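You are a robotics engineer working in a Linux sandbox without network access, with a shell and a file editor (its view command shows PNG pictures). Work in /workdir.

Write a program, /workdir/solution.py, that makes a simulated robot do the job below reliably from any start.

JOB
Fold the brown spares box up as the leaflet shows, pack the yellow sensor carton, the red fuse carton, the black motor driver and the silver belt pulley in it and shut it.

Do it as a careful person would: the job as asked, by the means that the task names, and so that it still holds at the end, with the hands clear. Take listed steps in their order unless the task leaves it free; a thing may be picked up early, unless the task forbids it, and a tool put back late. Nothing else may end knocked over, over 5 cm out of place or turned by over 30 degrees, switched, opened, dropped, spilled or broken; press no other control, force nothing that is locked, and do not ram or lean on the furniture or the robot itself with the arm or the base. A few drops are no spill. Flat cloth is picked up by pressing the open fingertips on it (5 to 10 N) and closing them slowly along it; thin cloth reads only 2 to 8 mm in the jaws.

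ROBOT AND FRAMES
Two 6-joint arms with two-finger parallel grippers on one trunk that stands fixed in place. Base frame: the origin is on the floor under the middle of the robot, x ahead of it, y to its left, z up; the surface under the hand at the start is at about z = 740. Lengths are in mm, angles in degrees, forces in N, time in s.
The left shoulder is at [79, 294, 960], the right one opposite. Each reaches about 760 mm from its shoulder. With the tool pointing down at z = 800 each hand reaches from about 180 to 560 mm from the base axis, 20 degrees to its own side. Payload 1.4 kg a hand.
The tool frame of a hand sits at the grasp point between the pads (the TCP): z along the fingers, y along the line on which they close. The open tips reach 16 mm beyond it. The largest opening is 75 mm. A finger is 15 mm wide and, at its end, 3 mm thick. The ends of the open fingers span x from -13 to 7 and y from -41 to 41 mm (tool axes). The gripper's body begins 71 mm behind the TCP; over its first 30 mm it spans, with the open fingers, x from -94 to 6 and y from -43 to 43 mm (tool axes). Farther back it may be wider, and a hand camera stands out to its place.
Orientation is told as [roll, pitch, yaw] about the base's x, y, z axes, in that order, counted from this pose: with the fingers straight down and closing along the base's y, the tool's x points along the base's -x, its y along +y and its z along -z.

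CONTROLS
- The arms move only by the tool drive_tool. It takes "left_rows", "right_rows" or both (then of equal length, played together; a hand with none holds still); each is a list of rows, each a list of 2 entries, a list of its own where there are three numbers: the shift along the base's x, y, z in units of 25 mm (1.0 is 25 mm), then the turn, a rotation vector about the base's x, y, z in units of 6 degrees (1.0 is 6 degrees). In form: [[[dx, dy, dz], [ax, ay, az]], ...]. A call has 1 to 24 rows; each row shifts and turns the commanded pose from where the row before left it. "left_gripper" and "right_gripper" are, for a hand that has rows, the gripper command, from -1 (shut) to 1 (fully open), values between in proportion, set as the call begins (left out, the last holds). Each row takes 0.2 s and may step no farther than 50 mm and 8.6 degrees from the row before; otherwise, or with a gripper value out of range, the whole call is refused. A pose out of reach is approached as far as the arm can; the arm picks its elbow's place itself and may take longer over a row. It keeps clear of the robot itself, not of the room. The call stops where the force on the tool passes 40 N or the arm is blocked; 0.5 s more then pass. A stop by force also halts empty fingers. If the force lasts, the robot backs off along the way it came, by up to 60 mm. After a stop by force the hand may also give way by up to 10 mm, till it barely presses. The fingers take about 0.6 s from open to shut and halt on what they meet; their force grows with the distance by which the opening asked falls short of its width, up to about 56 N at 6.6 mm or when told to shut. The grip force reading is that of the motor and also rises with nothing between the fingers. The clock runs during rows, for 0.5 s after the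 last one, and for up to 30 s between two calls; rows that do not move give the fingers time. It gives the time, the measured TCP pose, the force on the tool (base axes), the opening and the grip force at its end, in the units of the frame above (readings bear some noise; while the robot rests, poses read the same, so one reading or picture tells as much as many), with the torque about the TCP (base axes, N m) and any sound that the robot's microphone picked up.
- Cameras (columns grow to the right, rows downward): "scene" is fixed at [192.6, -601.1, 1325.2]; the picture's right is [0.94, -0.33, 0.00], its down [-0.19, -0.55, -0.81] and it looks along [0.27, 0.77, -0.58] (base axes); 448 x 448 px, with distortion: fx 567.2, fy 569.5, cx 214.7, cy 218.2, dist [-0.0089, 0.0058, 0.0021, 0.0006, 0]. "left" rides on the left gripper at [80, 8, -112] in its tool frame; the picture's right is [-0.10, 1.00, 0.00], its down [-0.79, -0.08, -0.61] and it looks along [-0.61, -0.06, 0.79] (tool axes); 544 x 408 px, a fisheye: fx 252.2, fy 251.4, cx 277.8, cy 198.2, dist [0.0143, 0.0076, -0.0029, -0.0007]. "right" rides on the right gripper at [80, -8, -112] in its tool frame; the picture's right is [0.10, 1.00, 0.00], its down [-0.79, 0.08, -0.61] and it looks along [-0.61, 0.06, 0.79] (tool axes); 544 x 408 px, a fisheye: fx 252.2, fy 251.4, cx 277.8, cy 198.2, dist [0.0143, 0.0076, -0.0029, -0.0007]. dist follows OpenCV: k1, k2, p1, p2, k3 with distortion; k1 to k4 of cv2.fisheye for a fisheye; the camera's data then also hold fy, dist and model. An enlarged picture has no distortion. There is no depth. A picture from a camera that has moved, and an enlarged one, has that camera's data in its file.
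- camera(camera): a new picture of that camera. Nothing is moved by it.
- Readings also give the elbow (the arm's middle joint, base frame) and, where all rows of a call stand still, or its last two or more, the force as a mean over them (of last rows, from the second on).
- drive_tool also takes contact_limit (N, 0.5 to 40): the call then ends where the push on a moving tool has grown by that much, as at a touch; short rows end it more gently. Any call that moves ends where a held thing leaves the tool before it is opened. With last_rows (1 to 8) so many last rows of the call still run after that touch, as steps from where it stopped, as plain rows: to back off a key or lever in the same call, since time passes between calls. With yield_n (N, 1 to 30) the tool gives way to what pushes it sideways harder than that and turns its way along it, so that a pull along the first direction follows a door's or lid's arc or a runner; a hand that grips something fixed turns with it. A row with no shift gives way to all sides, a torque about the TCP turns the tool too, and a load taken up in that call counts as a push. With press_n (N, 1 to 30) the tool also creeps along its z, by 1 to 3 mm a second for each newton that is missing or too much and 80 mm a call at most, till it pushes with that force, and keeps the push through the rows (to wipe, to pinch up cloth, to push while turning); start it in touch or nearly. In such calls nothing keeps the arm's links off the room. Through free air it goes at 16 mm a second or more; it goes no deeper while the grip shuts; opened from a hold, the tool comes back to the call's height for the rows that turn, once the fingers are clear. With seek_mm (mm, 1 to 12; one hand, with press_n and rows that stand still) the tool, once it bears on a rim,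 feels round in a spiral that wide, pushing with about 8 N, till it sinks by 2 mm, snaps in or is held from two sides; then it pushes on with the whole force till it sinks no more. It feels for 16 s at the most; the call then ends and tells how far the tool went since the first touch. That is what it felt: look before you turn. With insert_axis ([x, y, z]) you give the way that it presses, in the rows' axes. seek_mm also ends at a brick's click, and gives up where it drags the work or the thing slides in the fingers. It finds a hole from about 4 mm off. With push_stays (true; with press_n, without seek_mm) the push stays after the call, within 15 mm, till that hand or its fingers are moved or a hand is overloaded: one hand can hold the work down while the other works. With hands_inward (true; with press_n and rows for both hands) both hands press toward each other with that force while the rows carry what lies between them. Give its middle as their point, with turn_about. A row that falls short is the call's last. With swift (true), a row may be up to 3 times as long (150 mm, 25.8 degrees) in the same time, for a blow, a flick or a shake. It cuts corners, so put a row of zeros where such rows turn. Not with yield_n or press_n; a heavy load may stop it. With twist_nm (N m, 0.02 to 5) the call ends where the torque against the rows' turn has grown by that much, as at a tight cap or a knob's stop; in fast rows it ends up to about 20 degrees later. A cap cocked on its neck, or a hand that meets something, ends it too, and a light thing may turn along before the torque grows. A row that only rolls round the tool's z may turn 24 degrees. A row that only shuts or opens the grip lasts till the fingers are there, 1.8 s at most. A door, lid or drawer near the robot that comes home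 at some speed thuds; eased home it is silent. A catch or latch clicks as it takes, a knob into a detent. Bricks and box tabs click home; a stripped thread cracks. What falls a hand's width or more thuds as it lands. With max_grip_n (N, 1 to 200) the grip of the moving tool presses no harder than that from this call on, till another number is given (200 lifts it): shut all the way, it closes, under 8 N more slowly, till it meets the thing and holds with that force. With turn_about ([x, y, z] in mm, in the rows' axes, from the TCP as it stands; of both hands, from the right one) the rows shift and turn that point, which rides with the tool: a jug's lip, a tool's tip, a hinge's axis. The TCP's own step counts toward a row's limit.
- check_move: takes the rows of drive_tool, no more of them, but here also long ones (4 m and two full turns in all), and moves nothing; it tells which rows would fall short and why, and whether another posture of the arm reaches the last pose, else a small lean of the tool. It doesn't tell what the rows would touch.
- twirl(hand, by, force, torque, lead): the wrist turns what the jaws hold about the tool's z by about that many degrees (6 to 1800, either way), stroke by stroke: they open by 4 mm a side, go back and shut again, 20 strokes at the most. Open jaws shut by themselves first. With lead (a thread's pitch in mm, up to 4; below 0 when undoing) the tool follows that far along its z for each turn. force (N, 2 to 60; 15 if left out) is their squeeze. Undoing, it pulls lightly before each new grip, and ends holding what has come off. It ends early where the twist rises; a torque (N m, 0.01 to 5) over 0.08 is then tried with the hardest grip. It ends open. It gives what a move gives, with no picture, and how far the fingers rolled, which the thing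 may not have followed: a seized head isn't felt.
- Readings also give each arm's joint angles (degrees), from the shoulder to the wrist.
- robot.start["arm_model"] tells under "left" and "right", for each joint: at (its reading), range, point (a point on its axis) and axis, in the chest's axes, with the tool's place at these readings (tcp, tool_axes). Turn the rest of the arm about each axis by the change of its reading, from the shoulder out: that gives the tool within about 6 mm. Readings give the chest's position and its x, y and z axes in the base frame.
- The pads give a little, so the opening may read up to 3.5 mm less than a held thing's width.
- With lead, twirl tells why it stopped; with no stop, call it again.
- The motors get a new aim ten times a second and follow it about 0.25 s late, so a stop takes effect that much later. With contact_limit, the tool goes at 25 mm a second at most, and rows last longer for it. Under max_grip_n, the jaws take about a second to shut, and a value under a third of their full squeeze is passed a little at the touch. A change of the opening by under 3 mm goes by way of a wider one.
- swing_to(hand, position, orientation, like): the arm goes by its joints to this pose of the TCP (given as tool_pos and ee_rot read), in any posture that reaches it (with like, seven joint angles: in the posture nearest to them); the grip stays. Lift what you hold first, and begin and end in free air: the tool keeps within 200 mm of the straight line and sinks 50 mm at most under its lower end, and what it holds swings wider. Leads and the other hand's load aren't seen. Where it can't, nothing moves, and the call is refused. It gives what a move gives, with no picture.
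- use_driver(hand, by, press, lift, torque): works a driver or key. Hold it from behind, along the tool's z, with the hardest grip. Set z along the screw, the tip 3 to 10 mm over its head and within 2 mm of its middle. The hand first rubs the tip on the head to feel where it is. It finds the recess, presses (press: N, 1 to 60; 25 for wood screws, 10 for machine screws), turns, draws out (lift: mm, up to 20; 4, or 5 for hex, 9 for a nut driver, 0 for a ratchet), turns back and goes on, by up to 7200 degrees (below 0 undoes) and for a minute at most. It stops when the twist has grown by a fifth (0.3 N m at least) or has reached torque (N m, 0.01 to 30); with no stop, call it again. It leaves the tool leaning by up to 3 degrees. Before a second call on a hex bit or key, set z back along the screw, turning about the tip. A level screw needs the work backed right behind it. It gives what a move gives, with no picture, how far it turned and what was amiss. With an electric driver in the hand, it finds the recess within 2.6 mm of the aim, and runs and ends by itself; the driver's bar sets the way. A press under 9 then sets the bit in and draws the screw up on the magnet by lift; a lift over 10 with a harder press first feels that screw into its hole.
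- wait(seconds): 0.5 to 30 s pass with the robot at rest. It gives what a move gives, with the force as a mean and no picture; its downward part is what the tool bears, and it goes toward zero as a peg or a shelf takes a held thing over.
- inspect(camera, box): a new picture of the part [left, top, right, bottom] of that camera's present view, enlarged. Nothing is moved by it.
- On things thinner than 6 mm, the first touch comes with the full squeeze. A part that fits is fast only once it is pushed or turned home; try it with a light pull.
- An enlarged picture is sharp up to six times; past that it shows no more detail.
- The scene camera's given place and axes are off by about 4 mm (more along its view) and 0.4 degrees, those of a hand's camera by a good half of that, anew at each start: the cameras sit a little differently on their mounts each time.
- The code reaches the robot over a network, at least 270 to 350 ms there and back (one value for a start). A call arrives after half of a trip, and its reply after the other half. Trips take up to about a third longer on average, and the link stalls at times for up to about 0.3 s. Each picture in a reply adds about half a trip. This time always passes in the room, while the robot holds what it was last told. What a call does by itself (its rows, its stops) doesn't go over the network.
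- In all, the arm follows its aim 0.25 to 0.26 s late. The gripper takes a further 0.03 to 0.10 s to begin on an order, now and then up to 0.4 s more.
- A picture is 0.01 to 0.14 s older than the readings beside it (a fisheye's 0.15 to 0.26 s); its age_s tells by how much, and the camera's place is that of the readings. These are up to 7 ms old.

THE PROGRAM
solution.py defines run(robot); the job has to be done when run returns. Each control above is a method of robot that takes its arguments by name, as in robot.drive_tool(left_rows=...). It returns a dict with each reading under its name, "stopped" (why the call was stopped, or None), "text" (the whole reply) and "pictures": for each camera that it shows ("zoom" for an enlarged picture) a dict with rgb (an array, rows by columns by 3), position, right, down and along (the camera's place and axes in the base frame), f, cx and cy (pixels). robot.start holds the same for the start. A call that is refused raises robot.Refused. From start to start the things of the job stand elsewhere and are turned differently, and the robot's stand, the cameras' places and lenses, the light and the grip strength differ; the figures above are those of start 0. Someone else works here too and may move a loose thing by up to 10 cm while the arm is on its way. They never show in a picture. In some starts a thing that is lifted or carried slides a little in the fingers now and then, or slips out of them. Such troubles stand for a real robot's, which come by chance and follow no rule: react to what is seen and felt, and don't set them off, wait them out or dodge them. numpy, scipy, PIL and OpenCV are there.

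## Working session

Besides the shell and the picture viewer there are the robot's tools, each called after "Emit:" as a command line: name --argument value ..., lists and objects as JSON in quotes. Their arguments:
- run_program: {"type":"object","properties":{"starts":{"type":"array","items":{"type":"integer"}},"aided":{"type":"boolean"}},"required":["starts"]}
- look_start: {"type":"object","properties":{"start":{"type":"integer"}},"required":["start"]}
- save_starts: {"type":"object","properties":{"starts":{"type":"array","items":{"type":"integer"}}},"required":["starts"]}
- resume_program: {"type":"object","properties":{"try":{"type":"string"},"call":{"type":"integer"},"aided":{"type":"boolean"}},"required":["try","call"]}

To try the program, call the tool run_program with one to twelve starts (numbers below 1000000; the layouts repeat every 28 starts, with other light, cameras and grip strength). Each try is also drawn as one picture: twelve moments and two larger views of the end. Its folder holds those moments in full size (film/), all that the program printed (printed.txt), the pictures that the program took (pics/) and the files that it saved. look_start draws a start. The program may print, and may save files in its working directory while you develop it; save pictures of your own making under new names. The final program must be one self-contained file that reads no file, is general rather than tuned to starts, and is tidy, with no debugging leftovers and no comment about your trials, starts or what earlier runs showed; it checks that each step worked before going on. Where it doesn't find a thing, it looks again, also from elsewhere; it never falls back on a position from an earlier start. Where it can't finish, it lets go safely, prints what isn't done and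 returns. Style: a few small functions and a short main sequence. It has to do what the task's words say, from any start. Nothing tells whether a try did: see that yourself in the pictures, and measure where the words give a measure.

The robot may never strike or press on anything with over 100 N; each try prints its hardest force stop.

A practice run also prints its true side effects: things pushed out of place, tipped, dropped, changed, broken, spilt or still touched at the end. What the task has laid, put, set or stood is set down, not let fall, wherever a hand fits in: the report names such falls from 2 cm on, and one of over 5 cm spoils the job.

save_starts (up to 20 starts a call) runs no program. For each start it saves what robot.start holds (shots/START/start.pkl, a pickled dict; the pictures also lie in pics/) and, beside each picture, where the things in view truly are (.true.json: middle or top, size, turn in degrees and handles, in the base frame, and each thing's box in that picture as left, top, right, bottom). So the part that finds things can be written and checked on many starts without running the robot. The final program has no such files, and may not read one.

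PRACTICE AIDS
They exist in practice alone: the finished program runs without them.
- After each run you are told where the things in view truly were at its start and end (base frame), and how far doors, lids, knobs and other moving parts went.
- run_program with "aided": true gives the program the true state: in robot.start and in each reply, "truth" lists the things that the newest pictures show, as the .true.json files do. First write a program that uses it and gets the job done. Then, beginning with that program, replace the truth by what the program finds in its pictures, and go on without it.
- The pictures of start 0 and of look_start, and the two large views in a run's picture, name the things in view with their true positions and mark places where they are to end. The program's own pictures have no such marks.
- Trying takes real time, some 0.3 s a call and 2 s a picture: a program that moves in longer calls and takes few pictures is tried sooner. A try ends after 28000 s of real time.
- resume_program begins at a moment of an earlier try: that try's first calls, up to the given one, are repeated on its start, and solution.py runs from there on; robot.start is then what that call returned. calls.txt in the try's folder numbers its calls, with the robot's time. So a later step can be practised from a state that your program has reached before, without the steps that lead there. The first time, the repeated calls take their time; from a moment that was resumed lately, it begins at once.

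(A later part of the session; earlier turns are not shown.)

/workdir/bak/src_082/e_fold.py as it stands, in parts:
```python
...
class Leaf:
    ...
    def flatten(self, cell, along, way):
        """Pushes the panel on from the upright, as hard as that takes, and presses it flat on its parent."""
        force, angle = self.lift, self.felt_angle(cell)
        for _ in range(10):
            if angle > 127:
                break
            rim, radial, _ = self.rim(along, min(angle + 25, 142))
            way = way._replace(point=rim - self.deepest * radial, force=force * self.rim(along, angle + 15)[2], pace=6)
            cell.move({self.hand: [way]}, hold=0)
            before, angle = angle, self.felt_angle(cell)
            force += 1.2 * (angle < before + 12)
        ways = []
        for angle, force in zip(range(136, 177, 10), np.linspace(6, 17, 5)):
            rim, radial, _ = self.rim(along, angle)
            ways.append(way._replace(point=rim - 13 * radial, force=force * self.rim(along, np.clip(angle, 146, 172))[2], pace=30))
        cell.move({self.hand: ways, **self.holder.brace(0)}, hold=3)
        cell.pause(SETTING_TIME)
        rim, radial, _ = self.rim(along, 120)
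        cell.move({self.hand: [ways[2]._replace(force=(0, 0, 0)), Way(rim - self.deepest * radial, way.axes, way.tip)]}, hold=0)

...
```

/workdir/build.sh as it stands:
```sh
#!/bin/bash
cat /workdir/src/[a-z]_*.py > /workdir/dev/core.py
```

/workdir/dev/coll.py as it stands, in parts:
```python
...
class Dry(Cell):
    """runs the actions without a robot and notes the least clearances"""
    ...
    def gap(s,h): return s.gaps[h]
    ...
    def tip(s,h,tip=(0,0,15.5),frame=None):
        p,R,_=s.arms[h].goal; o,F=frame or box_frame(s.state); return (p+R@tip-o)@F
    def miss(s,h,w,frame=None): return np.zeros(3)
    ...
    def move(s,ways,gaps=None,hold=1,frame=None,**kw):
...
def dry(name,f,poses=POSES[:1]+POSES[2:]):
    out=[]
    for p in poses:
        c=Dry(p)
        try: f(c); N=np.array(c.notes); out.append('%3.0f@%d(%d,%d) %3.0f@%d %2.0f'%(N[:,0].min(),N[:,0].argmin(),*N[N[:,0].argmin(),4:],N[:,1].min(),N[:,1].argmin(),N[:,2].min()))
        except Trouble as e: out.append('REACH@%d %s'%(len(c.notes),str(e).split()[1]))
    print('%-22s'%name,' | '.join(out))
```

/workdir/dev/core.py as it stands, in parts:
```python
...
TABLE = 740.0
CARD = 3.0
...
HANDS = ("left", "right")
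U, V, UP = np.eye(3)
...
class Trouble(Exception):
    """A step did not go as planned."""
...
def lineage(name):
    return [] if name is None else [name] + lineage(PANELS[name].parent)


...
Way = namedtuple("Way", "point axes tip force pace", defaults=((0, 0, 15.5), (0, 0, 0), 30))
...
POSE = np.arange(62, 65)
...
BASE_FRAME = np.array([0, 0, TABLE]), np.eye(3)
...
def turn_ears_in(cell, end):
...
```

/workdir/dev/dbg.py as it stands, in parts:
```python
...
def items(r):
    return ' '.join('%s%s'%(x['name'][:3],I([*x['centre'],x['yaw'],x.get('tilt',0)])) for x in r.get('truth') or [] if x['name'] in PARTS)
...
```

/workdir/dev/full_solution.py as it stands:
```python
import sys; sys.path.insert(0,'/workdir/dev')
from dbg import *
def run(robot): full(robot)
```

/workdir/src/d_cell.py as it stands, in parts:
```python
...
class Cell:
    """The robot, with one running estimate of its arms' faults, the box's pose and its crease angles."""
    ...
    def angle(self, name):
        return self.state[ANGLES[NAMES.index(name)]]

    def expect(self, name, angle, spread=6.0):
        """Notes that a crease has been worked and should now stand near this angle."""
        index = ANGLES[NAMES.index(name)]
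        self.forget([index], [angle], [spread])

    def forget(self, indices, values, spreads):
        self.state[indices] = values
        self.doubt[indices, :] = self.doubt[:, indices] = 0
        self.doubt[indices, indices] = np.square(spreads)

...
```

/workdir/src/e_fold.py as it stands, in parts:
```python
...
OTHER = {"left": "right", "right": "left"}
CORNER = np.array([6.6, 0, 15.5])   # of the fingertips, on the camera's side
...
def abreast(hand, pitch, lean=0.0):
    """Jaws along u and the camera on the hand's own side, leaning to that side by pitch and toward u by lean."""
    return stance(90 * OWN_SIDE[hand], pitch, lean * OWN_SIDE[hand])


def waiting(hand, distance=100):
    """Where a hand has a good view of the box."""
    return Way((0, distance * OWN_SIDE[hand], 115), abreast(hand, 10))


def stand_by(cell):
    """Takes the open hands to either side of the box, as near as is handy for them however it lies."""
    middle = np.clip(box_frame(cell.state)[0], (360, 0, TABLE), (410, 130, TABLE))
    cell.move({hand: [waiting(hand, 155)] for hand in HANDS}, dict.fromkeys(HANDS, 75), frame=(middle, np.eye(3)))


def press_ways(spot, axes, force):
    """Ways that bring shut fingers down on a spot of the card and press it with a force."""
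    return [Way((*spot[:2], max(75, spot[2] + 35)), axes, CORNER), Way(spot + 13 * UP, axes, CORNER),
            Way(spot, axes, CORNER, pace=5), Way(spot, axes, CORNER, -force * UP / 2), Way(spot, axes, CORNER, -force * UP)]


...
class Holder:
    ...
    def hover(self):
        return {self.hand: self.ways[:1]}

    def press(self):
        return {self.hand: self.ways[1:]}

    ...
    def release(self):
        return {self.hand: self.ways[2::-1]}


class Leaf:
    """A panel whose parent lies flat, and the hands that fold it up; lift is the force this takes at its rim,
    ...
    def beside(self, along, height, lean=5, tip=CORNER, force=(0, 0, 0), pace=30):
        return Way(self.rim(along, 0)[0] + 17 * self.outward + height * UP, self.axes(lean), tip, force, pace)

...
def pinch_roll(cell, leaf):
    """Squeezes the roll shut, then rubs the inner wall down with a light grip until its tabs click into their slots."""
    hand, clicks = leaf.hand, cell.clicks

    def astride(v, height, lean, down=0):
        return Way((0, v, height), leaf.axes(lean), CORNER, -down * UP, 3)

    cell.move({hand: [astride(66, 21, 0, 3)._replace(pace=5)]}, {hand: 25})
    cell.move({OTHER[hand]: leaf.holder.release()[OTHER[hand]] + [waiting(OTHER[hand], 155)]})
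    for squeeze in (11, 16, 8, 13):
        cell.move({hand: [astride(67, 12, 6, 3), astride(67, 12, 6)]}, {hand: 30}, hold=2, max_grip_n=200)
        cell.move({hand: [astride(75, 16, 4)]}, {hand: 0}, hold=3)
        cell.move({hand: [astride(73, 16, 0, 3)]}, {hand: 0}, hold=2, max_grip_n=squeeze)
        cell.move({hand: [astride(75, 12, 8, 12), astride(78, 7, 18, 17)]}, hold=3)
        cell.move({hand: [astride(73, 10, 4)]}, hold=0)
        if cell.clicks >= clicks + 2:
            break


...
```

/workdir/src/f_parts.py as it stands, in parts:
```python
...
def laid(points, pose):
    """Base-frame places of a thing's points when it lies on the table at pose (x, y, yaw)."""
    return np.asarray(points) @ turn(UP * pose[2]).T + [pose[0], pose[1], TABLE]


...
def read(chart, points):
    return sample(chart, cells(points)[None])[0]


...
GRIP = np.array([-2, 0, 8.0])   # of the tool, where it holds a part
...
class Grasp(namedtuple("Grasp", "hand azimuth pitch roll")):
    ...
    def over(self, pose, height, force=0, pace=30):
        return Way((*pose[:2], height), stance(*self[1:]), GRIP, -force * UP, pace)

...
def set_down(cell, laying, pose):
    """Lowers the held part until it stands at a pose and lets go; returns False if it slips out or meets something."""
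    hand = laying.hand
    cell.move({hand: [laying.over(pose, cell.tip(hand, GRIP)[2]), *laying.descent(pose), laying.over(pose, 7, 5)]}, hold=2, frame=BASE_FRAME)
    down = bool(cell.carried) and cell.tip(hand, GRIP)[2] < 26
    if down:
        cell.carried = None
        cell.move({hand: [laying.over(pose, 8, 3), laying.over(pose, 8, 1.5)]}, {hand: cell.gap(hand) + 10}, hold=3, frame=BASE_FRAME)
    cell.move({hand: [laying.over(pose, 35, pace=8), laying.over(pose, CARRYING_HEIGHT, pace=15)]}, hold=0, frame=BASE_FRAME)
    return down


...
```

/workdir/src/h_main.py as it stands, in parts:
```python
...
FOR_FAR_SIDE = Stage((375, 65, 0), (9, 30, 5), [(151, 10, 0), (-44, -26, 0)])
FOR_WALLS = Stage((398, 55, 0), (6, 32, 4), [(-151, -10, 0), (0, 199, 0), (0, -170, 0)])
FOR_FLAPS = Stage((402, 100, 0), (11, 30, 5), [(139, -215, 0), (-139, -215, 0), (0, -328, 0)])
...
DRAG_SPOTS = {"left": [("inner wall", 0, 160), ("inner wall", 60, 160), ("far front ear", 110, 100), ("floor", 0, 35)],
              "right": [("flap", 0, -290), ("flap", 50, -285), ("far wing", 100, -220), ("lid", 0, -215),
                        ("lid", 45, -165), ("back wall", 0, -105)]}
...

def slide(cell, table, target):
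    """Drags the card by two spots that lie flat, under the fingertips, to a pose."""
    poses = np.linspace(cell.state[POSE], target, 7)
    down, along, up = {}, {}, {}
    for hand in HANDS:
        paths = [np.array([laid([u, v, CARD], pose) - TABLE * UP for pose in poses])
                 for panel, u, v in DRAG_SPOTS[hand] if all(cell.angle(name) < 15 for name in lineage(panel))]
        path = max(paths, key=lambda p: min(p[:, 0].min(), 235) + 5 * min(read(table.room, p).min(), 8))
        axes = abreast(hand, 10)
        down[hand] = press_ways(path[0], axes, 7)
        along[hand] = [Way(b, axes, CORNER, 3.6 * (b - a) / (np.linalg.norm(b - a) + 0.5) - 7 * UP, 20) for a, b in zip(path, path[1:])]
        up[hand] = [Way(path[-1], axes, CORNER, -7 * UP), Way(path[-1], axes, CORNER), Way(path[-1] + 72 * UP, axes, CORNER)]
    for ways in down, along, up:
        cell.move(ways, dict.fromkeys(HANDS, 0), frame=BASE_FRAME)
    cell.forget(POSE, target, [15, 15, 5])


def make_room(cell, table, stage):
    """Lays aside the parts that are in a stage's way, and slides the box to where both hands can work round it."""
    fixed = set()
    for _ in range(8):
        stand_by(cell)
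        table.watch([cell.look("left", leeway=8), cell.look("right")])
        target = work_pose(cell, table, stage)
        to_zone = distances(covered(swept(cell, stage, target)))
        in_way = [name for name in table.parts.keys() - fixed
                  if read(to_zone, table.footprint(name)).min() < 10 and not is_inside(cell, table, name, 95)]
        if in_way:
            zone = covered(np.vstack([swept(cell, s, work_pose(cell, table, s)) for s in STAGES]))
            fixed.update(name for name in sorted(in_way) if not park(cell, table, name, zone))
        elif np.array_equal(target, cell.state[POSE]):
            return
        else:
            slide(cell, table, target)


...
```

Emit:
run_program --starts '[62,35]' --aided true

```text
start 62: the program ran to its end; ended at 1106 s after 498 calls; force stops 1, the hardest at 40 N; side effects: none; picture: runs/096_start62/film.png
truly, at the start (base frame, mm): brown spares box middle [303.0, -52.0, 741.0], turned 165.0 degrees; yellow sensor carton middle [493.0, 223.0, 750.0], turned -103.0 degrees; brown spares box inside top [303.0, -54.0, 743.0], turned 165.0 degrees; red fuse carton middle [535.0, 74.0, 750.0], turned 16.0 degrees; black motor driver middle [527.0, -67.0, 749.0], turned 125.0 degrees; silver belt pulley middle [494.0, -179.0, 750.0], turned 97.0 degrees; brown spares box wall top middle [338.0, 74.0, 741.0], turned to -0.0 degrees (shut 90.0, open 0.0); brown spares box inner wall middle [346.0, 102.0, 741.0], turned to -0.0 degrees (shut 90.0, open 0.0); brown spares box front wall middle [330.0, 46.0, 741.0], turned to -0.0 degrees (shut 90.0, open 0.0); brown spares box right front ear middle [225.0, 76.0, 741.0], turned to -0.0 degrees (shut 90.0, open 0.0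); brown spares box left front ear middle [436.0, 18.0, 741.0], turned to -0.0 degrees (shut 90.0, open 0.0); brown spares box back wall middle [276.0, -151.0, 741.0], turned to -0.0 degrees (shut 90.0, open 0.0); brown spares box right side middle [197.0, -23.0, 741.0], turned to -0.0 degrees (shut 90.0, open 0.0); brown spares box left back ear middle [382.0, -179.0, 741.0], turned to 0.0 degrees (shut 90.0, open 0.0); brown spares box left side middle [409.0, -81.0, 741.0], turned to -0.0 degrees (shut 90.0, open 0.0); brown spares box lid middle [250.0, -244.0, 741.0], turned to 0.0 degrees (shut 90.0, open 0.0)
truly, at the end (base frame, mm): brown spares box middle [390.0, 48.0, 741.0], turned 180.0 degrees; brown spares box wall top middle [390.0, 121.0, 793.0], turned to 79.9 degrees (shut 90.0, open 0.0); brown spares box front wall middle [390.0, 125.0, 767.0], turned to 89.5 degrees (shut 90.0, open 0.0); brown spares box back wall middle [389.0, -30.0, 767.0], turned to 87.8 degrees (shut 90.0, open 0.0); brown spares box lid flap middle [390.0, 113.0, 773.0], turned to 88.2 degrees (shut 90.0, open 0.0); brown spares box inner wall middle [390.0, 118.0, 769.0], turned to 99.2 degrees (shut 90.0, open 0.0); brown spares box right back ear middle [334.0, -24.0, 767.0], turned to 92.9 degrees (shut 90.0, open 0.0); brown spares box lid middle [390.0, 41.0, 793.0], turned to 91.4 degrees (shut 90.0, open 0.0); brown spares box right lid wing middle [314.0, 45.0, 774.0], turned to 102.2 degrees (shut 90.0, open 0.0); brown spares box left lid wing middle [465.0, 44.0, 774.0], turned to 102.1 degrees (shut 90.0, open 0.0); brown spares box right side middle [305.0, 48.0, 767.0], turned to 89.9 degrees (shut 90.0, open 0.0); brown spares box left side middle [474.0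, 48.0, 767.0], turned to 89.8 degrees (shut 90.0, open 0.0); yellow lead middle [360.0, -392.0, 743.0]; leaflet middle [706.0, -22.0, 873.0], turned -87.0 degrees; yellow plug middle [517.0, -391.0, 746.0], turned -90.0 degrees; yellow lead middle [360.0, -432.0, 743.0]
truly, parts that move: brown spares box wall top turns from 90 (shut) to 0 (open) degrees: -0 at the start, -0.3 to 98.2 on the way, 79.9 at the end; brown spares box inner wall turns from 90 (shut) to 0 (open) degrees: -0 at the start, -1.7 to 113.2 on the way, 99.2 at the end; brown spares box front wall turns from 90 (shut) to 0 (open) degrees: -0 at the start, -1.3 to 90.5 on the way, 89.5 at the end; brown spares box right front ear turns from 90 (shut) to 0 (open) degrees: -0 at the start, -76.4 to 143.4 on the way, 89.6 at the end; brown spares box left front ear turns from 90 (shut) to 0 (open) degrees: -0 at the start, -8.5 to 148.8 on the way, 89.6 at the end; brown spares box back wall turns from 90 (shut) to 0 (open) degrees: -0 at the start, -1.3 to 90.6 on the way, 87.8 at the end; brown spares box right side turns from 90 (shut) to 0 (open) degrees: -0 at the start, -0 to 160.3 on the way, 89.9 at the end; brown spares box left back ear turns from 90 (shut) to 0 (open) degrees: 0 at the start, -8.5 to 172.1 on the way, 92.8 at the end

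start 35: the program ran to its end; ended at 1214 s after 547 calls; force stops 0; side effects: none; picture: runs/096_start35/film.png
truly, at the start (base frame, mm): brown spares box middle [272.0, 97.0, 741.0], turned -154.0 degrees; yellow sensor carton middle [525.0, 206.0, 750.0], turned 90.0 degrees; brown spares box inside top [273.0, 96.0, 743.0], turned -154.0 degrees; red fuse carton middle [516.0, -243.0, 750.0], turned -143.0 degrees; black motor driver middle [501.0, 15.0, 749.0], turned 132.0 degrees; silver belt pulley middle [518.0, -130.0, 750.0], turned 120.0 degrees; brown spares box lid flap middle [398.0, -166.0, 741.0], turned to 0.0 degrees (shut 90.0, open 0.0); brown spares box lid middle [358.0, -83.0, 741.0], turned to 0.0 degrees (shut 90.0, open 0.0); brown spares box right lid wing middle [270.0, -128.0, 741.0], turned to 0.0 degrees (shut 90.0, open 0.0); brown spares box front wall middle [227.0, 189.0, 741.0], turned to -0.0 degrees (shut 90.0, open 0.0); brown spares box left front ear middle [326.0, 237.0, 741.0], turned to -0.0 degrees (shut 90.0, open 0.0); brown spares box left side middle [371.0, 145.0, 741.0], turned to -0.0 degrees (shut 90.0, open 0.0); brown spares box wall top middle [215.0, 215.0, 741.0], turned to -0.0 degrees (shut 90.0, open 0.0); brown spares box left lid wing middle [449.0, -43.0, 741.0], turned to 0.0 degrees (shut 90.0, open 0.0); brown spares box inner wall middle [203.0, 241.0, 741.0], turned to -0.0 degrees (shut 90.0, open 0.0); brown spares box back wall middle [316.0, 5.0, 741.0], turned to -0.0 degrees (shut 90.0, open 0.0)
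truly, at the end (base frame, mm): brown spares box middle [396.0, 50.0, 741.0], turned 179.0 degrees; brown spares box wall top middle [397.0, 124.0, 793.0], turned to 81.9 degrees (shut 90.0, open 0.0); brown spares box front wall middle [397.0, 127.0, 767.0], turned to 89.5 degrees (shut 90.0, open 0.0); brown spares box inner wall middle [397.0, 120.0, 768.0], turned to 97.2 degrees (shut 90.0, open 0.0); brown spares box back wall middle [395.0, -27.0, 767.0], turned to 88.2 degrees (shut 90.0, open 0.0); brown spares box lid flap middle [397.0, 116.0, 771.0], turned to 87.7 degrees (shut 90.0, open 0.0); brown spares box right back ear middle [339.0, -19.0, 767.0], turned to 95.4 degrees (shut 90.0, open 0.0); brown spares box lid middle [396.0, 44.0, 792.0], turned to 92.1 degrees (shut 90.0, open 0.0); brown spares box right lid wing middle [320.0, 48.0, 773.0], turned to 102.3 degrees (shut 90.0, open 0.0); brown spares box left side middle [480.0, 49.0, 767.0], turned to 89.8 degrees (shut 90.0, open 0.0); brown spares box right side middle [312.0, 51.0, 767.0], turned to 89.8 degrees (shut 90.0, open 0.0); leaflet middle [685.0, -11.0, 873.0], turned -86.0 degrees; yellow lead middle [360.0, -392.0, 743.0]; yellow plug middle [517.0, -391.0, 746.0], turned -90.0 degrees; yellow lead middle [360.0, -432.0, 743.0]; yellow plug middle [517.0, -431.0, 746.0], turned -90.0 degrees
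truly, parts that move: brown spares box lid flap turns from 90 (shut) to 0 (open) degrees: 0 at the start, -0.1 to 172 on the way, 87.7 at the end; brown spares box lid turns from 90 (shut) to 0 (open) degrees: 0 at the start, -0.2 to 92.3 on the way, 92.1 at the end; brown spares box right lid wing turns from 90 (shut) to 0 (open) degrees: 0 at the start, 0 to 172 on the way, 102.3 at the end; brown spares box front wall turns from 90 (shut) to 0 (open) degrees: -0 at the start, -2.5 to 90.5 on the way, 89.5 at the end; brown spares box left front ear turns from 90 (shut) to 0 (open) degrees: -0 at the start, -77.6 to 146.7 on the way, 89.6 at the end; brown spares box left side turns from 90 (shut) to 0 (open) degrees: -0 at the start, -0 to 160.7 on the way, 89.8 at the end; brown spares box wall top turns from 90 (shut) to 0 (open) degrees: -0 at the start, -0.3 to 98.3 on the way, 81.9 at the end; brown spares box left lid wing turns from 90 (shut) to 0 (open) degrees: 0 at the start, 0 to 172 on the way, 102.3 at the end
```

```bash
cd /workdir; ./sm 096; for r in runs/096_*; do r=$(basename $r); ./lf $r 0 1; ./lf $r 4 7; done
```

```text
096_start35: [0 t8] TROUBLE a move fell short ["right hand out of reach, approached as far as the arm can: row 8 (row 8: the arm would meet the robot'; PRINT Trouble: a move fell short; [1 t335] [2 t448] [3 t544] [4 t665] click; [5 t736] [6 t824] [7 t883] TROUBLE a move fell short ['right hand out of reach, approached as far as the arm can: row 6 (row 6: the arm would meet the other ; PRINT Trouble: a move fell short; [8 t962] [9 t1010] [10 t1046] [11 t1083] [12 t1120] [13 t1129] t1214
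096_start62: [0 t8] TROUBLE stopped in row 2 (left hand): the force on the tool passed its limit at 40 N (the readings are from after the stop); the c; PRINT Trouble: stopped in row 2 (left hand): the force on the tool passed its limit at 40 N (the readings are from after the stop); [1 t270] [2 t357] [3 t452] [4 t570] click; [5 t640] [6 t729] [7 t789] [8 t850] [9 t899] [10 t936] [11 t973] [12 t1010] [13 t1021] t1106

STEP 0 far side wall up: TROUBLE a move fell short ["right hand out of reach, approached as far as the arm can: row 8 (row 8: the arm would meet the robot's body; short by 15.0 mm and 3.0 degrees)"] FS=10 slip L[FS=9] FS=97 FS=126 FS=134 FS=139 FS=142 FS=144 FS=148 FS=153 FS=99 FS=94 L[FS=94] 
STEP 1 near side wall up: L[FS=96] FS=92 NS=4 slip L[NS=5] NS=106 NS=130 NS=134 NS=138 NS=142 NS=144 NS=146 NS=149 NS=113 NS=94 L[NS=93] 

STEP 4 front wall rolled over: L[] L[] FW=11 FW=-0 L[FW=12] FW=72NS=87 FW=33 L[FW=25] FW=90 NS=90 L[FW=92] 
STEP 5 near wing up: L[FS=90] L[] L[] NG=3 L[NG=2] NG=47 NG=20 L[NG=19] NG=15 NG=92 NG=114 NG=128 NG=142 NG=158 NG=172 NG=120 NG=102 L[NG=103] 
STEP 6 far wing up: L[NG=106] L[] FG=35 FG=13 L[FG=11] FG=2 FG=94 FG=119 FG=148 FG=161 FG=172 FG=114 FG=102 L[FG=102] 
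STEP 7 flap up: TROUBLE a move fell short ['right hand out of reach, approached as far as the arm can: row 6 (row 6: the arm would meet the other arm; short by 3.0 mm and 0.0 degrees)'] L[FG=105] L[] L[] 

STEP 0 far side wall up: TROUBLE stopped in row 2 (left hand): the force on the tool passed its limit at 40 N (the readings are from after the stop); the commanded pose is now the measured one [] FS=10 slip L[FS=9] FS=8 FS=92 FS=111 FS=135 FS=137 FS=96 FS=81 L[FS=84] FS=106 FS=116 FS=126 FS=135 FS=137 B FS=106 FS=82 L[FS=87] 
STEP 1 near side wall up: L[FS=85] NS=9 slip L[NS=8] NS=100 NS=124 NS=134 NS=138 NS=142 NS=144 NS=148 NS=151 NS=113 NS=94 L[NS=96] 

STEP 4 front wall rolled over: L[] L[FW=6] FW=57NS=87 FW=24 L[FW=24] FW=89FS=87 FS=90NS=90 FS=88 L[FW=89] 
STEP 5 near wing up: L[FS=90] L[] L[] NG=4 L[NG=3] NG=45 NG=19 L[NG=18] NG=78 NG=106 NG=127 NG=147 NG=172 NG=124 NG=102 L[NG=115] 
STEP 6 far wing up: L[NG=107] L[NG=104] FG=30 FG=11 L[FG=9] FG=2 FG=91 FG=110 FG=144 FG=157 FG=172 FG=112 FG=102 L[FG=99] 
STEP 7 flap up: L[FG=105] L[] L[] 
```

```bash
cd /workdir && grep -B7 -A2 'TROUBLE' runs/096_start35/log.txt | cut -c1-190;  grep -B9 -A3 'TROUBLE' runs/096_start62/log.txt | cut -c1-190; grep -B3 'stopped in' runs/096_start62/stretch.txt | cut -c1-150;  ./lg 096_start35 0 0 | tr '|' '\n' | grep -E '^t[0-9]+ l\([0-9]+,-?[0-9]+,3\)| W .' | cut -c1-150
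```

```text
 L29 r 214 (285,50,19)
  W
t191 l(289,221,3)e(-8,2,-4) b0.5 r(380,-224,3)e(-3,-3,0) b0.9 
t194 l(435,225,3)e(-27,0,-6) b1.2 r(375,-225,3)e(1,1,0) b0.9 (292,52,742,17,0)
t197 l(435,225,75)e(-3,-1,-3) r(375,-225,75)e(0,3,-1) 
t201 l(152,0,75)e(1,-1,2) r(-44,-26,75)e(-2,-1,-3) 
 L30 r 167 (284,55,18)
TROUBLE a move fell short ["right hand out of reach, approached as far as the arm can: row 8 (row 8: the arm would meet the robot's body; short by 15.0 mm and 3.0 degrees)"]
PRINT Trouble: a move fell short
t205 l(526,66,94)e(0,1,0) 
--
t878 r(66,-225,26)e(3,3,1) g40 FG=114
t880 r(139,-225,75)e(-2,2,7) g40 l(-40,-182,3)e(-12,0,0) b0.9 FG=102
 L93 r 227 (400,99,1) FG=102
t883 l(-40,-182,75)e(0,-1,1) 
  zoom 
KEEP k6 call 394
STEP 7 flap up
TROUBLE a move fell short ['right hand out of reach, approached as far as the arm can: row 6 (row 6: the arm would meet the other arm; short by 3.0 mm and 0.0 degrees)']
PRINT Trouble: a move fell short
t887 l(374,51,99)e(-3,3,1) 
  W red(531,22,10)
t61 l(531,22,44)e(2,1,2) g64 
 L13 l 39 (306,-50,-15)
  W red(528,24,10)
t65 l(527,23,8)e(0,2,5) g64 b1.2 
t67 l(527,23,8)e(2,0,5) g36 b1.7 
t69 l(527,23,32)e(-2,3,-10) g35  red(523,27,758,11,2)
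t72 l(588,248,56)e(-1,7,0) g35  red(587,258,793,2,7)
t76 l(588,248,7)e(1,6,10) g35 b1.3  red(589,257,753,1,7)
TROUBLE stopped in row 2 (left hand): the force on the tool passed its limit at 40 N (the readings are from after the stop); the commanded pose is now the measured one []
PRINT Trouble: stopped in row 2 (left hand): the force on the tool passed its limit at 40 N (the readings are from after the stop); the commanded pose is now the measured one
t78 l(583,254,20)e(0,1,0) g46  red(589,257,750,1,0)
t80 r(306,-321,146)e(0,0,0) 
t65 l 37 3.9 (0,3,1,0,-1,0) (36,58,74,24,114,40) (-3,3,9) 9 
t67 l 25 2.4 (0,2,1,0,0,0) (36,58,74,23,114,40) (-2,2,6) 1 
t76 l 54 6.7 (0,4,2,1,0,0) (6,55,78,21,93,5) (-3,1,11) 11 
t77 l 26 2.8 (0,2,1,0,0,0) (5,55,78,21,93,5) (-1,1,3) 2 stopped in row 2 (left hand): the force on the tool passed i
--
t258 r 97 18.4 (-1,4,3,8,10,-3) (40,38,118,-2,78,63) (-2,2,16) 1 
t259 l 85 19.5 (1,3,3,12,0,2) (24,44,92,38,57,-62) (6,0,6) 1 
t259 r 97 18.3 (-1,4,3,8,10,-3) (40,38,118,-2,78,63) (-2,4,15) 1 
t260 l 90 21.0 (1,3,3,14,0,2) (24,44,92,38,57,-62) (0,1,1) 1 stopped in row 1 (left hand): the arm was blocked (hand on s
t260 r 102 19.3 (-1,4,3,9,10,-3) (40,38,118,-2,78,63) (0,-2,4) 1 stopped in row 1 (left hand): the arm was blocked (hand on s
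--
t618 l 30 5.6 (0,2,1,1,3,0) (18,26,120,13,75,27) (-3,0,4) 22 
t619 l 31 4.7 (0,3,2,0,2,0) (24,31,113,20,87,28) (-2,1,7) 5 
t621 l 19 2.1 (0,2,1,-1,0,0) (28,34,107,28,98,30) (-4,2,4) 2 
t622 r 178 26.8 (-6,-14,-13,44,21,-12) (38,45,98,15,61,-50) (0,-1,4) 12 stopped in row 1 (left hand): the held thing left the tool; 
 W bla(496,20,136) sil(516,-123,8)
 W bla(489,14,131)
 W bla(344,358,-1)
 W red(516,-232,38) sil(512,-120,3)
 W sil(478,-330,13)
 W yel(512,213,91)
 W yel(553,312,0)
 W yel(549,312,1)
t115 l(241,267,3)e(-6,0,-2) b0.5 r(395,-159,3)e(0,-4,0) b0.9
t118 l(435,225,3)e(20,-9,-6) b0.0 r(375,-225,3)e(7,4,0) b1.0 (278,58,742,21,0)
t127 l(262,229,3)e(-5,0,-2) b0.6 r(383,-208,3)e(-2,-1,0) b1.0
t131 l(435,225,3)e(17,-2,-4) b0.2 r(375,-225,3)e(5,3,1) b1.0 (281,48,742,20,0)
 W yel(552,310,0)
t140 l(270,220,3)e(-8,4,-3) b0.5 r(381,-220,3)e(-2,-1,0) b1.0
t144 l(435,225,3)e(8,-2,-6) b0.3 r(375,-225,3)e(5,3,1) b0.9 (283,49,742,20,0)
t153 l(274,221,3)e(-6,1,-3) b0.5 r(381,-220,3)e(0,-1,0) b1.0
t156 l(435,225,3)e(15,-1,-6) b0.2 r(375,-225,3)e(6,3,1) b0.9
t166 l(275,220,3)e(-8,2,-4) b0.4 r(380,-221,3)e(-1,-1,0) b0.9
t169 l(435,225,3)e(15,0,-5) b0.2 r(375,-225,3)e(5,2,1) b0.9 (289,51,742,18,0)
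t178 l(283,223,3)e(-6,3,-4) b0.5 r(380,-221,3)e(-2,-1,0) b0.9
t182 l(435,225,3)e(12,-1,-6) b0.3 r(375,-225,3)e(2,0,0) b0.9 (292,48,742,17,0)
t191 l(289,221,3)e(-8,2,-4) b0.5 r(380,-224,3)e(-3,-3,0) b0.9
t194 l(435,225,3)e(-27,0,-6) b1.2 r(375,-225,3)e(1,1,0) b0.9 (292,52,742,17,0)
t235 l(291,226,3)e(-7,3,-4) b0.4 r(376,-220,3)e(-3,-1,0) b0.9
t238 l(435,225,3)e(-14,1,-7) b0.8 r(375,-225,3)e(0,1,0) b0.9 (304,53,742,15,0)
t247 l(252,209,3)e(-4,3,-3) b0.4 r(379,-223,3)e(-1,-4,0) b0.9
t251 l(375,225,3)e(2,3,-4) b0.6 r(375,-225,3)e(2,1,1) b0.9 (346,66,742,6,0)
 W yel(556,312,2)
t260 l(320,227,3)e(-8,2,-4) b0.5 r(379,-219,3)e(-3,-2,-1) b0.9
t262 l(375,225,3)e(7,-1,-4) b0.4 r(375,-225,3)e(1,-1,0) b0.9 (361,63,742,3,0)
t272 l(344,226,3)e(-6,2,-4) b0.5 r(378,-223,3)e(-4,-3,0) b0.9
t274 l(375,225,3)e(2,2,-4) b0.5 r(375,-225,3)e(0,-3,0) b0.9 (368,63,741,1,0)
```

```bash
cd /workdir && python3 - <<'EOF'
def rep(a,b,n=1):
    global s
    assert s.count(a)==n,(a,s.count(a))
    s=s.replace(a,b)
p='src/h_main.py'; s=open(p).read()
a=s.index('def slide('); b=s.index('def make_room(')
s=s[:a]+'''def drag_path(cell, table, hand, poses):
    """The path over the table of the handiest spot that lies flat, as the box goes through some poses."""
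    paths = [np.array([laid([u, v, CARD], pose) - TABLE * UP for pose in poses])
             for panel, u, v in DRAG_SPOTS[hand] if all(cell.angle(name) < 15 for name in lineage(panel))]
    if not paths:
        raise Trouble("no part of the box lies flat")
    return max(paths, key=lambda path: min(path[:, 0].min(), 235) + 5 * min(read(table.room, path).min(), 8))


def slide(cell, table, target):
    """Drags the card to a pose under two fingertips."""
    paths = {hand: drag_path(cell, table, hand, np.linspace(cell.state[POSE], target, 7)) for hand in HANDS}
    down = {hand: press_ways(paths[hand][0], abreast(hand, 10), 8) for hand in HANDS}
    cell.move(down, dict.fromkeys(HANDS, 0), frame=BASE_FRAME)
    along, up = {}, {}
    for hand, (*_, press) in down.items():
        path = paths[hand] - (cell.miss(hand, press, BASE_FRAME)[2] + 1) * UP
        along[hand] = [press._replace(point=b, force=press.force + 3.6 * (b - a) / (np.linalg.norm(b - a) + 0.5), pace=20)
                       for a, b in zip(path[[0, *range(6)]], path)]
        up[hand] = [press._replace(point=path[-1]), Way(path[-1], press.axes, CORNER), Way(path[-1] + 75 * UP, press.axes, CORNER)]
    cell.move(along, frame=BASE_FRAME)
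    cell.move(up, frame=BASE_FRAME)
    cell.forget(POSE, target, [15, 15, 5])


'''+s[b:]
rep('for _ in range(8):\n        stand_by','for _ in range(10):\n        stand_by')
open(p,'w').write(s)
p='src/e_fold.py'; s=open(p).read()
rep('return {self.hand: self.ways[2::-1]}','return {self.hand: [*self.ways[2::-1], waiting(self.hand, 155)]}')
rep('cell.move({OTHER[hand]: leaf.holder.release()[OTHER[hand]] + [waiting(OTHER[hand], 155)]})','cell.move(leaf.holder.release())')
open(p,'w').write(s)
p='src/f_parts.py'; s=open(p).read()
rep('''    down = bool(cell.carried) and cell.tip(hand, GRIP)[2] < 26
    if down:
        cell.carried = None
        cell.move({hand: [laying.over(pose, 8, 3), laying.over(pose, 8, 1.5)]}, {hand: cell.gap(hand) + 10}, hold=3, frame=BASE_FRAME)
''','''    height = cell.tip(hand, GRIP)[2]
    down = bool(cell.carried) and height < 24
    if down:
        cell.move({hand: [laying.over(pose, height, 0.5)]}, hold=0, frame=BASE_FRAME)
        cell.carried = None
        cell.move({}, {hand: cell.gap(hand) + 10}, hold=4)
''')
open(p,'w').write(s)
EOF
./build.sh; cat > tmp/t16.py <<'EOF'
import sys; sys.path.insert(0,'dev')
from coll import *
Leaf.fold_up=lambda l,c,pry_at,along,rest: (c.move({l.hand:[l.beside(pry_at,75)],**l.holder.hover()}), c.move(l.holder.press()), c.move({l.hand:[l.beside(along,75)]}))
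def seq(f,*a):
    return lambda c: (stand_by(c),f(c,*a),stand_by(c))
dry('fs',seq(raise_side,1),[(365,65,0),(385,100,0),(380,30,0)])
dry('ns',seq(raise_side,-1),[(390,55,0),(405,95,0),(405,15,0)])
for n,f,a in ('nw',raise_wing,(-1,)),('fw',raise_wing,(1,)),('flap',raise_flap,()): dry(n,seq(f,*a),[(390,100,0),(415,130,0),(405,65,0)])
for e in 'front','back': dry(e,seq(turn_ears_in,e),[(390,55,0),(405,95,0),(405,15,0)])
EOF
python3 tmp/t16.py; cp dev/full_solution.py solution.py
```

```text
fs                      43@1(7,7)  18@2 37 |  43@1(7,7)  38@2 33 |  42@1(7,7)  31@2 34
ns                      43@1(13,6)  45@1 35 |  43@1(13,6)  60@1 31 |  43@1(13,6)  62@1 34
nw                      44@1(13,21)  62@3 30 |  44@1(13,21)  86@1 27 |  45@1(13,19)  76@3 17
fw                      45@2(21,7)  42@2 32 |  43@2(21,7)  64@2 29 |  43@1(7,7)  58@2 34
flap                    98@1(21,19)  73@2 32 |  99@4(21,19)  96@2 31 | 101@1(5,9)  90@2 33
front                   50@15(7,7)  57@8  9 |  50@15(7,7)  72@8 12 |  50@15(7,7)  72@8 14
back                    42@18(7,7)  45@11 15 | REACH@8 right |  42@18(7,7)  60@11 17
```

```bash
cd /workdir && cat > tmp/t17.py <<'EOF'
import sys; sys.path.insert(0,'dev')
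from coll import *
K=[]
_f=Cell.feasible
def feas(s,h,ch):
    k=_f(s,h,ch); K.append(k); return k
Dry.feasible=feas
for end in 'back','front':
  for yaw in (-5,0,5):
    for x in (385,398,408):
      out=[]
      for y in (0,25,50,70,90):
        c=Dry((x,y,yaw)); K.clear()
        for n in 'far side','near side': c.expect(n,90)
        try: stand_by(c); turn_ears_in(c,end); out.append(','.join('%d'%k[0]+("'"*(k[1]//12)) for k in K))
        except Trouble as e: out.append(','.join('%d'%k[0] for k in K)+' X@%d'%len(c.notes))
      print(end,yaw,x,' | '.join('%-16s'%o for o in out))
EOF
time python3 tmp/t17.py
```

```text
back -5 385 154,64,154       | 154,64,154       | 154,64,154       | 154,64,154       | 154,64,154      
back -5 398 154,64,154       | 154,64,154       | 154,64,154       | 154,64,154       | 154,64,154      
back -5 408 154,64,154       | 154,64,154       | 154,64,154       | 154,64,154       | 154,64,154      
back 0 385 154,52,154       | 154,64,154       | 154,64,154       | 154,64,154       | 154,64,154      
back 0 398 154,52,154       | 154,52,154       | 154,64,154       | 154,64,154       | 154,64,154      
back 0 408 154,52,154       | 154,52,154       | 154,64,154       | 154,64,154       | 154,64,154      
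back 5 385 154,52,154       | 154,52,154       | 154,52,154       | 154,52,154       | 154,64,154      
back 5 398 154,52,154       | 154,52,154       | 154,52,154       | 154,52,154       | 154,64,154      
back 5 408 154,52,154       | 154,52,154       | 154,52,154       | 154,52,154       | 52,52,154       
front -5 385 154,52,154       | 154,40,154       | 154',40,154      | 154',40,154      | 154',28,154     
front -5 398 154,52,154       | 154,40,154       | 154',40,154      | 154',40,154      | 154',28,154     
front -5 408 154,52,154       | 154,40,154       | 154',40,154      | 154',40,154      | 154',28,154     
front 0 385 154,52,154       | 154,52,154       | 154,52,154       | 154,40,154       | 154',40,154     
front 0 398 154,52,154       | 154,52,154       | 154,52,154       | 154,40,154       | 154',40,154     
front 0 408 154,52,154       | 154,52,154       | 154,40,154       | 154,40,154       | 154',40,154     
front 5 385 154,64,154       | 154,64,154       | 154,52,154       | 154,52,154       | 154,52,154      
front 5 398 154,64,154       | 154,64,154       | 154,52,154       | 154,52,154       | 154,52,154      
front 5 408 154,64,154       | 154,52,154       | 154,52,154       | 154,52,154       | 154,40,154      
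real	3m11.799s
user	3m11.834s
sys	0m0.015s
```

```bash
cd /workdir && sed -i 's/FOR_WALLS = Stage((398, 55, 0), (6, 32, 4)/FOR_WALLS = Stage((398, 45, 0), (6, 24, 4)/' src/h_main.py && ./build.sh
```

```text
(no output)
```

Emit:
run_program --starts '[64,67]' --aided true

```text
start 64: the program ran to its end; ended at 935 s after 420 calls; force stops 0; side effects: none; picture: runs/097_start64/film.png
truly, at the start (base frame, mm): brown spares box middle [341.0, 157.0, 741.0], turned -167.0 degrees; yellow sensor carton middle [568.0, 211.0, 750.0], turned 4.0 degrees; brown spares box inside top [341.0, 155.0, 743.0], turned -167.0 degrees; red fuse carton middle [578.0, -61.0, 750.0], turned -129.0 degrees; black motor driver middle [530.0, -191.0, 749.0], turned 4.0 degrees; silver belt pulley middle [590.0, 90.0, 750.0], turned -145.0 degrees; yellow lead middle [410.0, -462.0, 743.0]; brown spares box left side middle [448.0, 181.0, 741.0], turned to -0.0 degrees (shut 90.0, open 0.0); yellow plug middle [253.0, -461.0, 746.0], turned -90.0 degrees; yellow lead middle [410.0, -422.0, 743.0]; brown spares box front wall middle [318.0, 257.0, 741.0], turned to -0.0 degrees (shut 90.0, open 0.0); brown spares box back wall middle [363.0, 57.0, 741.0], turned to -0.0 degrees (shut 90.0, open 0.0); yellow plug middle [253.0, -421.0, 746.0], turned -90.0 degrees; brown spares box wall top middle [312.0, 285.0, 741.0], turned to -0.0 degrees (shut 90.0, open 0.0); brown spares box right side middle [234.0, 133.0, 741.0], turned to -0.0 degrees (shut 90.0, open 0.0); yellow lead middle [410.0, -382.0, 743.0]
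truly, at the end (base frame, mm): brown spares box middle [393.0, 67.0, 741.0], turned 179.0 degrees; brown spares box wall top middle [394.0, 141.0, 793.0], turned to 81.6 degrees (shut 90.0, open 0.0); brown spares box front wall middle [394.0, 144.0, 767.0], turned to 89.5 degrees (shut 90.0, open 0.0); brown spares box back wall middle [392.0, -10.0, 767.0], turned to 87.9 degrees (shut 90.0, open 0.0); brown spares box inner wall middle [394.0, 137.0, 768.0], turned to 97.5 degrees (shut 90.0, open 0.0); brown spares box lid flap middle [394.0, 132.0, 772.0], turned to 87.8 degrees (shut 90.0, open 0.0); brown spares box right back ear middle [336.0, -4.0, 767.0], turned to 93.1 degrees (shut 90.0, open 0.0); brown spares box lid middle [393.0, 60.0, 793.0], turned to 91.9 degrees (shut 90.0, open 0.0); brown spares box right lid wing middle [317.0, 65.0, 774.0], turned to 102.2 degrees (shut 90.0, open 0.0); brown spares box right side middle [309.0, 68.0, 767.0], turned to 89.8 degrees (shut 90.0, open 0.0); brown spares box left side middle [477.0, 66.0, 767.0], turned to 89.8 degrees (shut 90.0, open 0.0); yellow lead middle [410.0, -342.0, 743.0]; yellow plug middle [253.0, -341.0, 746.0], turned -90.0 degrees; yellow lead middle [410.0, -382.0, 743.0]; yellow plug middle [567.0, -341.0, 746.0], turned -90.0 degrees; yellow plug middle [253.0, -381.0, 746.0], turned -90.0 degrees
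truly, parts that move: brown spares box left side turns from 90 (shut) to 0 (open) degrees: -0 at the start, -0 to 159.8 on the way, 89.8 at the end; brown spares box front wall turns from 90 (shut) to 0 (open) degrees: -0 at the start, -2.8 to 90.5 on the way, 89.5 at the end; brown spares box back wall turns from 90 (shut) to 0 (open) degrees: -0 at the start, -1.5 to 90.6 on the way, 87.9 at the end; brown spares box wall top turns from 90 (shut) to 0 (open) degrees: -0 at the start, -0.3 to 98.3 on the way, 81.6 at the end; brown spares box right side turns from 90 (shut) to 0 (open) degrees: -0 at the start, -0 to 159.3 on the way, 89.8 at the end; brown spares box right front ear turns from 90 (shut) to 0 (open) degrees: -0 at the start, -73 to 145.2 on the way, 89.6 at the end; brown spares box inner wall turns from 90 (shut) to 0 (open) degrees: -0 at the start, -1.6 to 110.4 on the way, 97.5 at the end; brown spares box left front ear turns from 90 (shut) to 0 (open) degrees: -0 at the start, -74.6 to 148.6 on the way, 89.6 at the end

start 67: the program ran to its end; ended at 109 s after 65 calls; force stops 0; side effects: none; picture: runs/097_start67/film.png
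truly, at the start (base frame, mm): brown spares box middle [253.0, 208.0, 741.0], turned -127.0 degrees; yellow sensor carton middle [332.0, 390.0, 750.0], turned -52.0 degrees; brown spares box inside top [254.0, 207.0, 743.0], turned -127.0 degrees; red fuse carton middle [440.0, 315.0, 750.0], turned -149.0 degrees; black motor driver middle [533.0, 214.0, 749.0], turned 132.0 degrees; silver belt pulley middle [583.0, 93.0, 750.0], turned -177.0 degrees; brown spares box right back ear middle [267.0, 59.0, 741.0], turned to 0.0 degrees (shut 90.0, open 0.0); brown spares box right lid wing middle [353.0, 7.0, 741.0], turned to 0.0 degrees (shut 90.0, open 0.0); brown spares box right side middle [186.0, 121.0, 741.0], turned to -0.0 degrees (shut 90.0, open 0.0); brown spares box left front ear middle [238.0, 358.0, 741.0], turned to -0.0 degrees (shut 90.0, open 0.0); brown spares box left side middle [320.0, 295.0, 741.0], turned to -0.0 degrees (shut 90.0, open 0.0); brown spares box back wall middle [334.0, 146.0, 741.0], turned to -0.0 degrees (shut 90.0, open 0.0); brown spares box lid middle [411.0, 87.0, 741.0], turned to 0.0 degrees (shut 90.0, open 0.0); brown spares box left back ear middle [400.0, 233.0, 741.0], turned to 0.0 degrees (shut 90.0, open 0.0); brown spares box front wall middle [172.0, 271.0, 741.0], turned to -0.0 degrees (shut 90.0, open 0.0); brown spares box right front ear middle [105.0, 184.0, 741.0], turned to -0.0 degrees (shut 90.0, open 0.0)
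truly, at the end (base frame, mm): brown spares box middle [253.0, 208.0, 741.0], turned -127.0 degrees; yellow sensor carton middle [332.0, 390.0, 750.0], turned -52.0 degrees; brown spares box inside top [254.0, 207.0, 743.0], turned -127.0 degrees; red fuse carton middle [440.0, 315.0, 750.0], turned -149.0 degrees; black motor driver middle [533.0, 214.0, 749.0], turned 132.0 degrees; silver belt pulley middle [583.0, 93.0, 750.0], turned -177.0 degrees; brown spares box back wall middle [334.0, 146.0, 741.0], turned to -0.0 degrees (shut 90.0, open 0.0); brown spares box left back ear middle [400.0, 233.0, 741.0], turned to 0.0 degrees (shut 90.0, open 0.0); brown spares box left side middle [320.0, 295.0, 741.0], turned to -0.0 degrees (shut 90.0, open 0.0); brown spares box right lid wing middle [353.0, 7.0, 741.0], turned to 0.0 degrees (shut 90.0, open 0.0); brown spares box right back ear middle [267.0, 59.0, 741.0], turned to 0.0 degrees (shut 90.0, open 0.0); brown spares box lid middle [411.0, 87.0, 741.0], turned to 0.0 degrees (shut 90.0, open 0.0); brown spares box right side middle [186.0, 121.0, 741.0], turned to -0.0 degrees (shut 90.0, open 0.0); brown spares box left lid wing middle [474.0, 164.0, 741.0], turned to 0.0 degrees (shut 90.0, open 0.0); brown spares box front wall middle [172.0, 271.0, 741.0], turned to -0.0 degrees (shut 90.0, open 0.0); brown spares box left front ear middle [238.0, 358.0, 741.0], turned to -0.0 degrees (shut 90.0, open 0.0)
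truly, parts that move: brown spares box right back ear turns from 90 (shut) to 0 (open) degrees: 0 at the start, 0 to 0 on the way, 0 at the end; brown spares box right lid wing turns from 90 (shut) to 0 (open) degrees: 0 at the start, 0 to 0 on the way, 0 at the end; brown spares box right side turns from 90 (shut) to 0 (open) degrees: -0 at the start, -0 to -0 on the way, -0 at the end; brown spares box left front ear turns from 90 (shut) to 0 (open) degrees: -0 at the start, -0 to -0 on the way, -0 at the end; brown spares box left side turns from 90 (shut) to 0 (open) degrees: -0 at the start, -0 to -0 on the way, -0 at the end; brown spares box back wall turns from 90 (shut) to 0 (open) degrees: -0 at the start, -0 to -0 on the way, -0 at the end; brown spares box lid turns from 90 (shut) to 0 (open) degrees: 0 at the start, 0 to 0 on the way, 0 at the end; brown spares box left back ear turns from 90 (shut) to 0 (open) degrees: 0 at the start, 0 to 0 on the way, 0 at the end
```

```bash
cd /workdir; ./sm 097; for r in runs/097_*; do r=$(basename $r); ./lf $r 0 1; ./lf $r 4 7; done
```

```text
097_start64: [0 t7] [1 t116] [2 t191] [3 t283] [4 t401] click; [5 t472] [6 t562] [7 t622] [8 t683] [9 t730] [10 t767] [11 t804] [12 t841] [13 t850] t934
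097_start67: [0 t7] TROUBLE the right hand cannot reach [452.  37. 848.] []; PRINT Trouble: the right hand cannot reach [452.  37. 848.]; TROUBLE the right hand cannot reach [451.  36. 848.] []; PRINT Trouble: the right hand cannot reach [451.  36. 848.]; TROUBLE the right hand cannot reach [451.  36. 848.] []; PRINT Trouble: the right hand cannot reach [451.  36. 848.]; TROUBLE the right hand cannot reach [451.  36. 848.] []; PRINT Trouble: the right hand cannot reach [451.  36. 848.]; GAVE UP the right hand cannot reach [451.  36. 848.]; t109

STEP 0 far side wall up: FS=10 slip L[FS=9] FS=97 FS=126 FS=134 FS=138 FS=140 FS=143 FS=145 FS=148 FS=102 FS=93 L[FS=98] 
STEP 1 near side wall up: L[FS=96] NS=40 FS=92NS=16 L[NS=16] NS=99 NS=123 NS=134 NS=138 NS=140 NS=142 NS=145 NS=148 NS=113 NS=93 L[NS=93] 

STEP 4 front wall rolled over: L[] FW=11 FW=-0 L[FW=10] FW=70 FW=32 L[FW=30] FW=90 NS=90 L[FW=93] 
STEP 5 near wing up: L[FW=90FS=90] L[] L[] L[] NG=4 L[NG=3] NG=55 NG=25 L[NG=25] NG=18 NG=88 NG=117 NG=141 NG=158 NG=172 NG=125 NG=102 L[NG=106] 
STEP 6 far wing up: L[NG=105] FG=35 FG=13 L[FG=11] FG=93 FG=115 FG=142 FG=156 FG=172 FG=110 FG=102 L[FG=99] 
STEP 7 flap up: L[FG=104] L[] L[] 

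STEP 0 far side wall up: TROUBLE the right hand cannot reach [452. 37. 848.] [] TROUBLE the right hand cannot reach [451. 36. 848.] [] TROUBLE the right hand cannot reach [451. 36. 848.] [] TROUBLE the right hand cannot reach [451. 36. 848.] [] 
```

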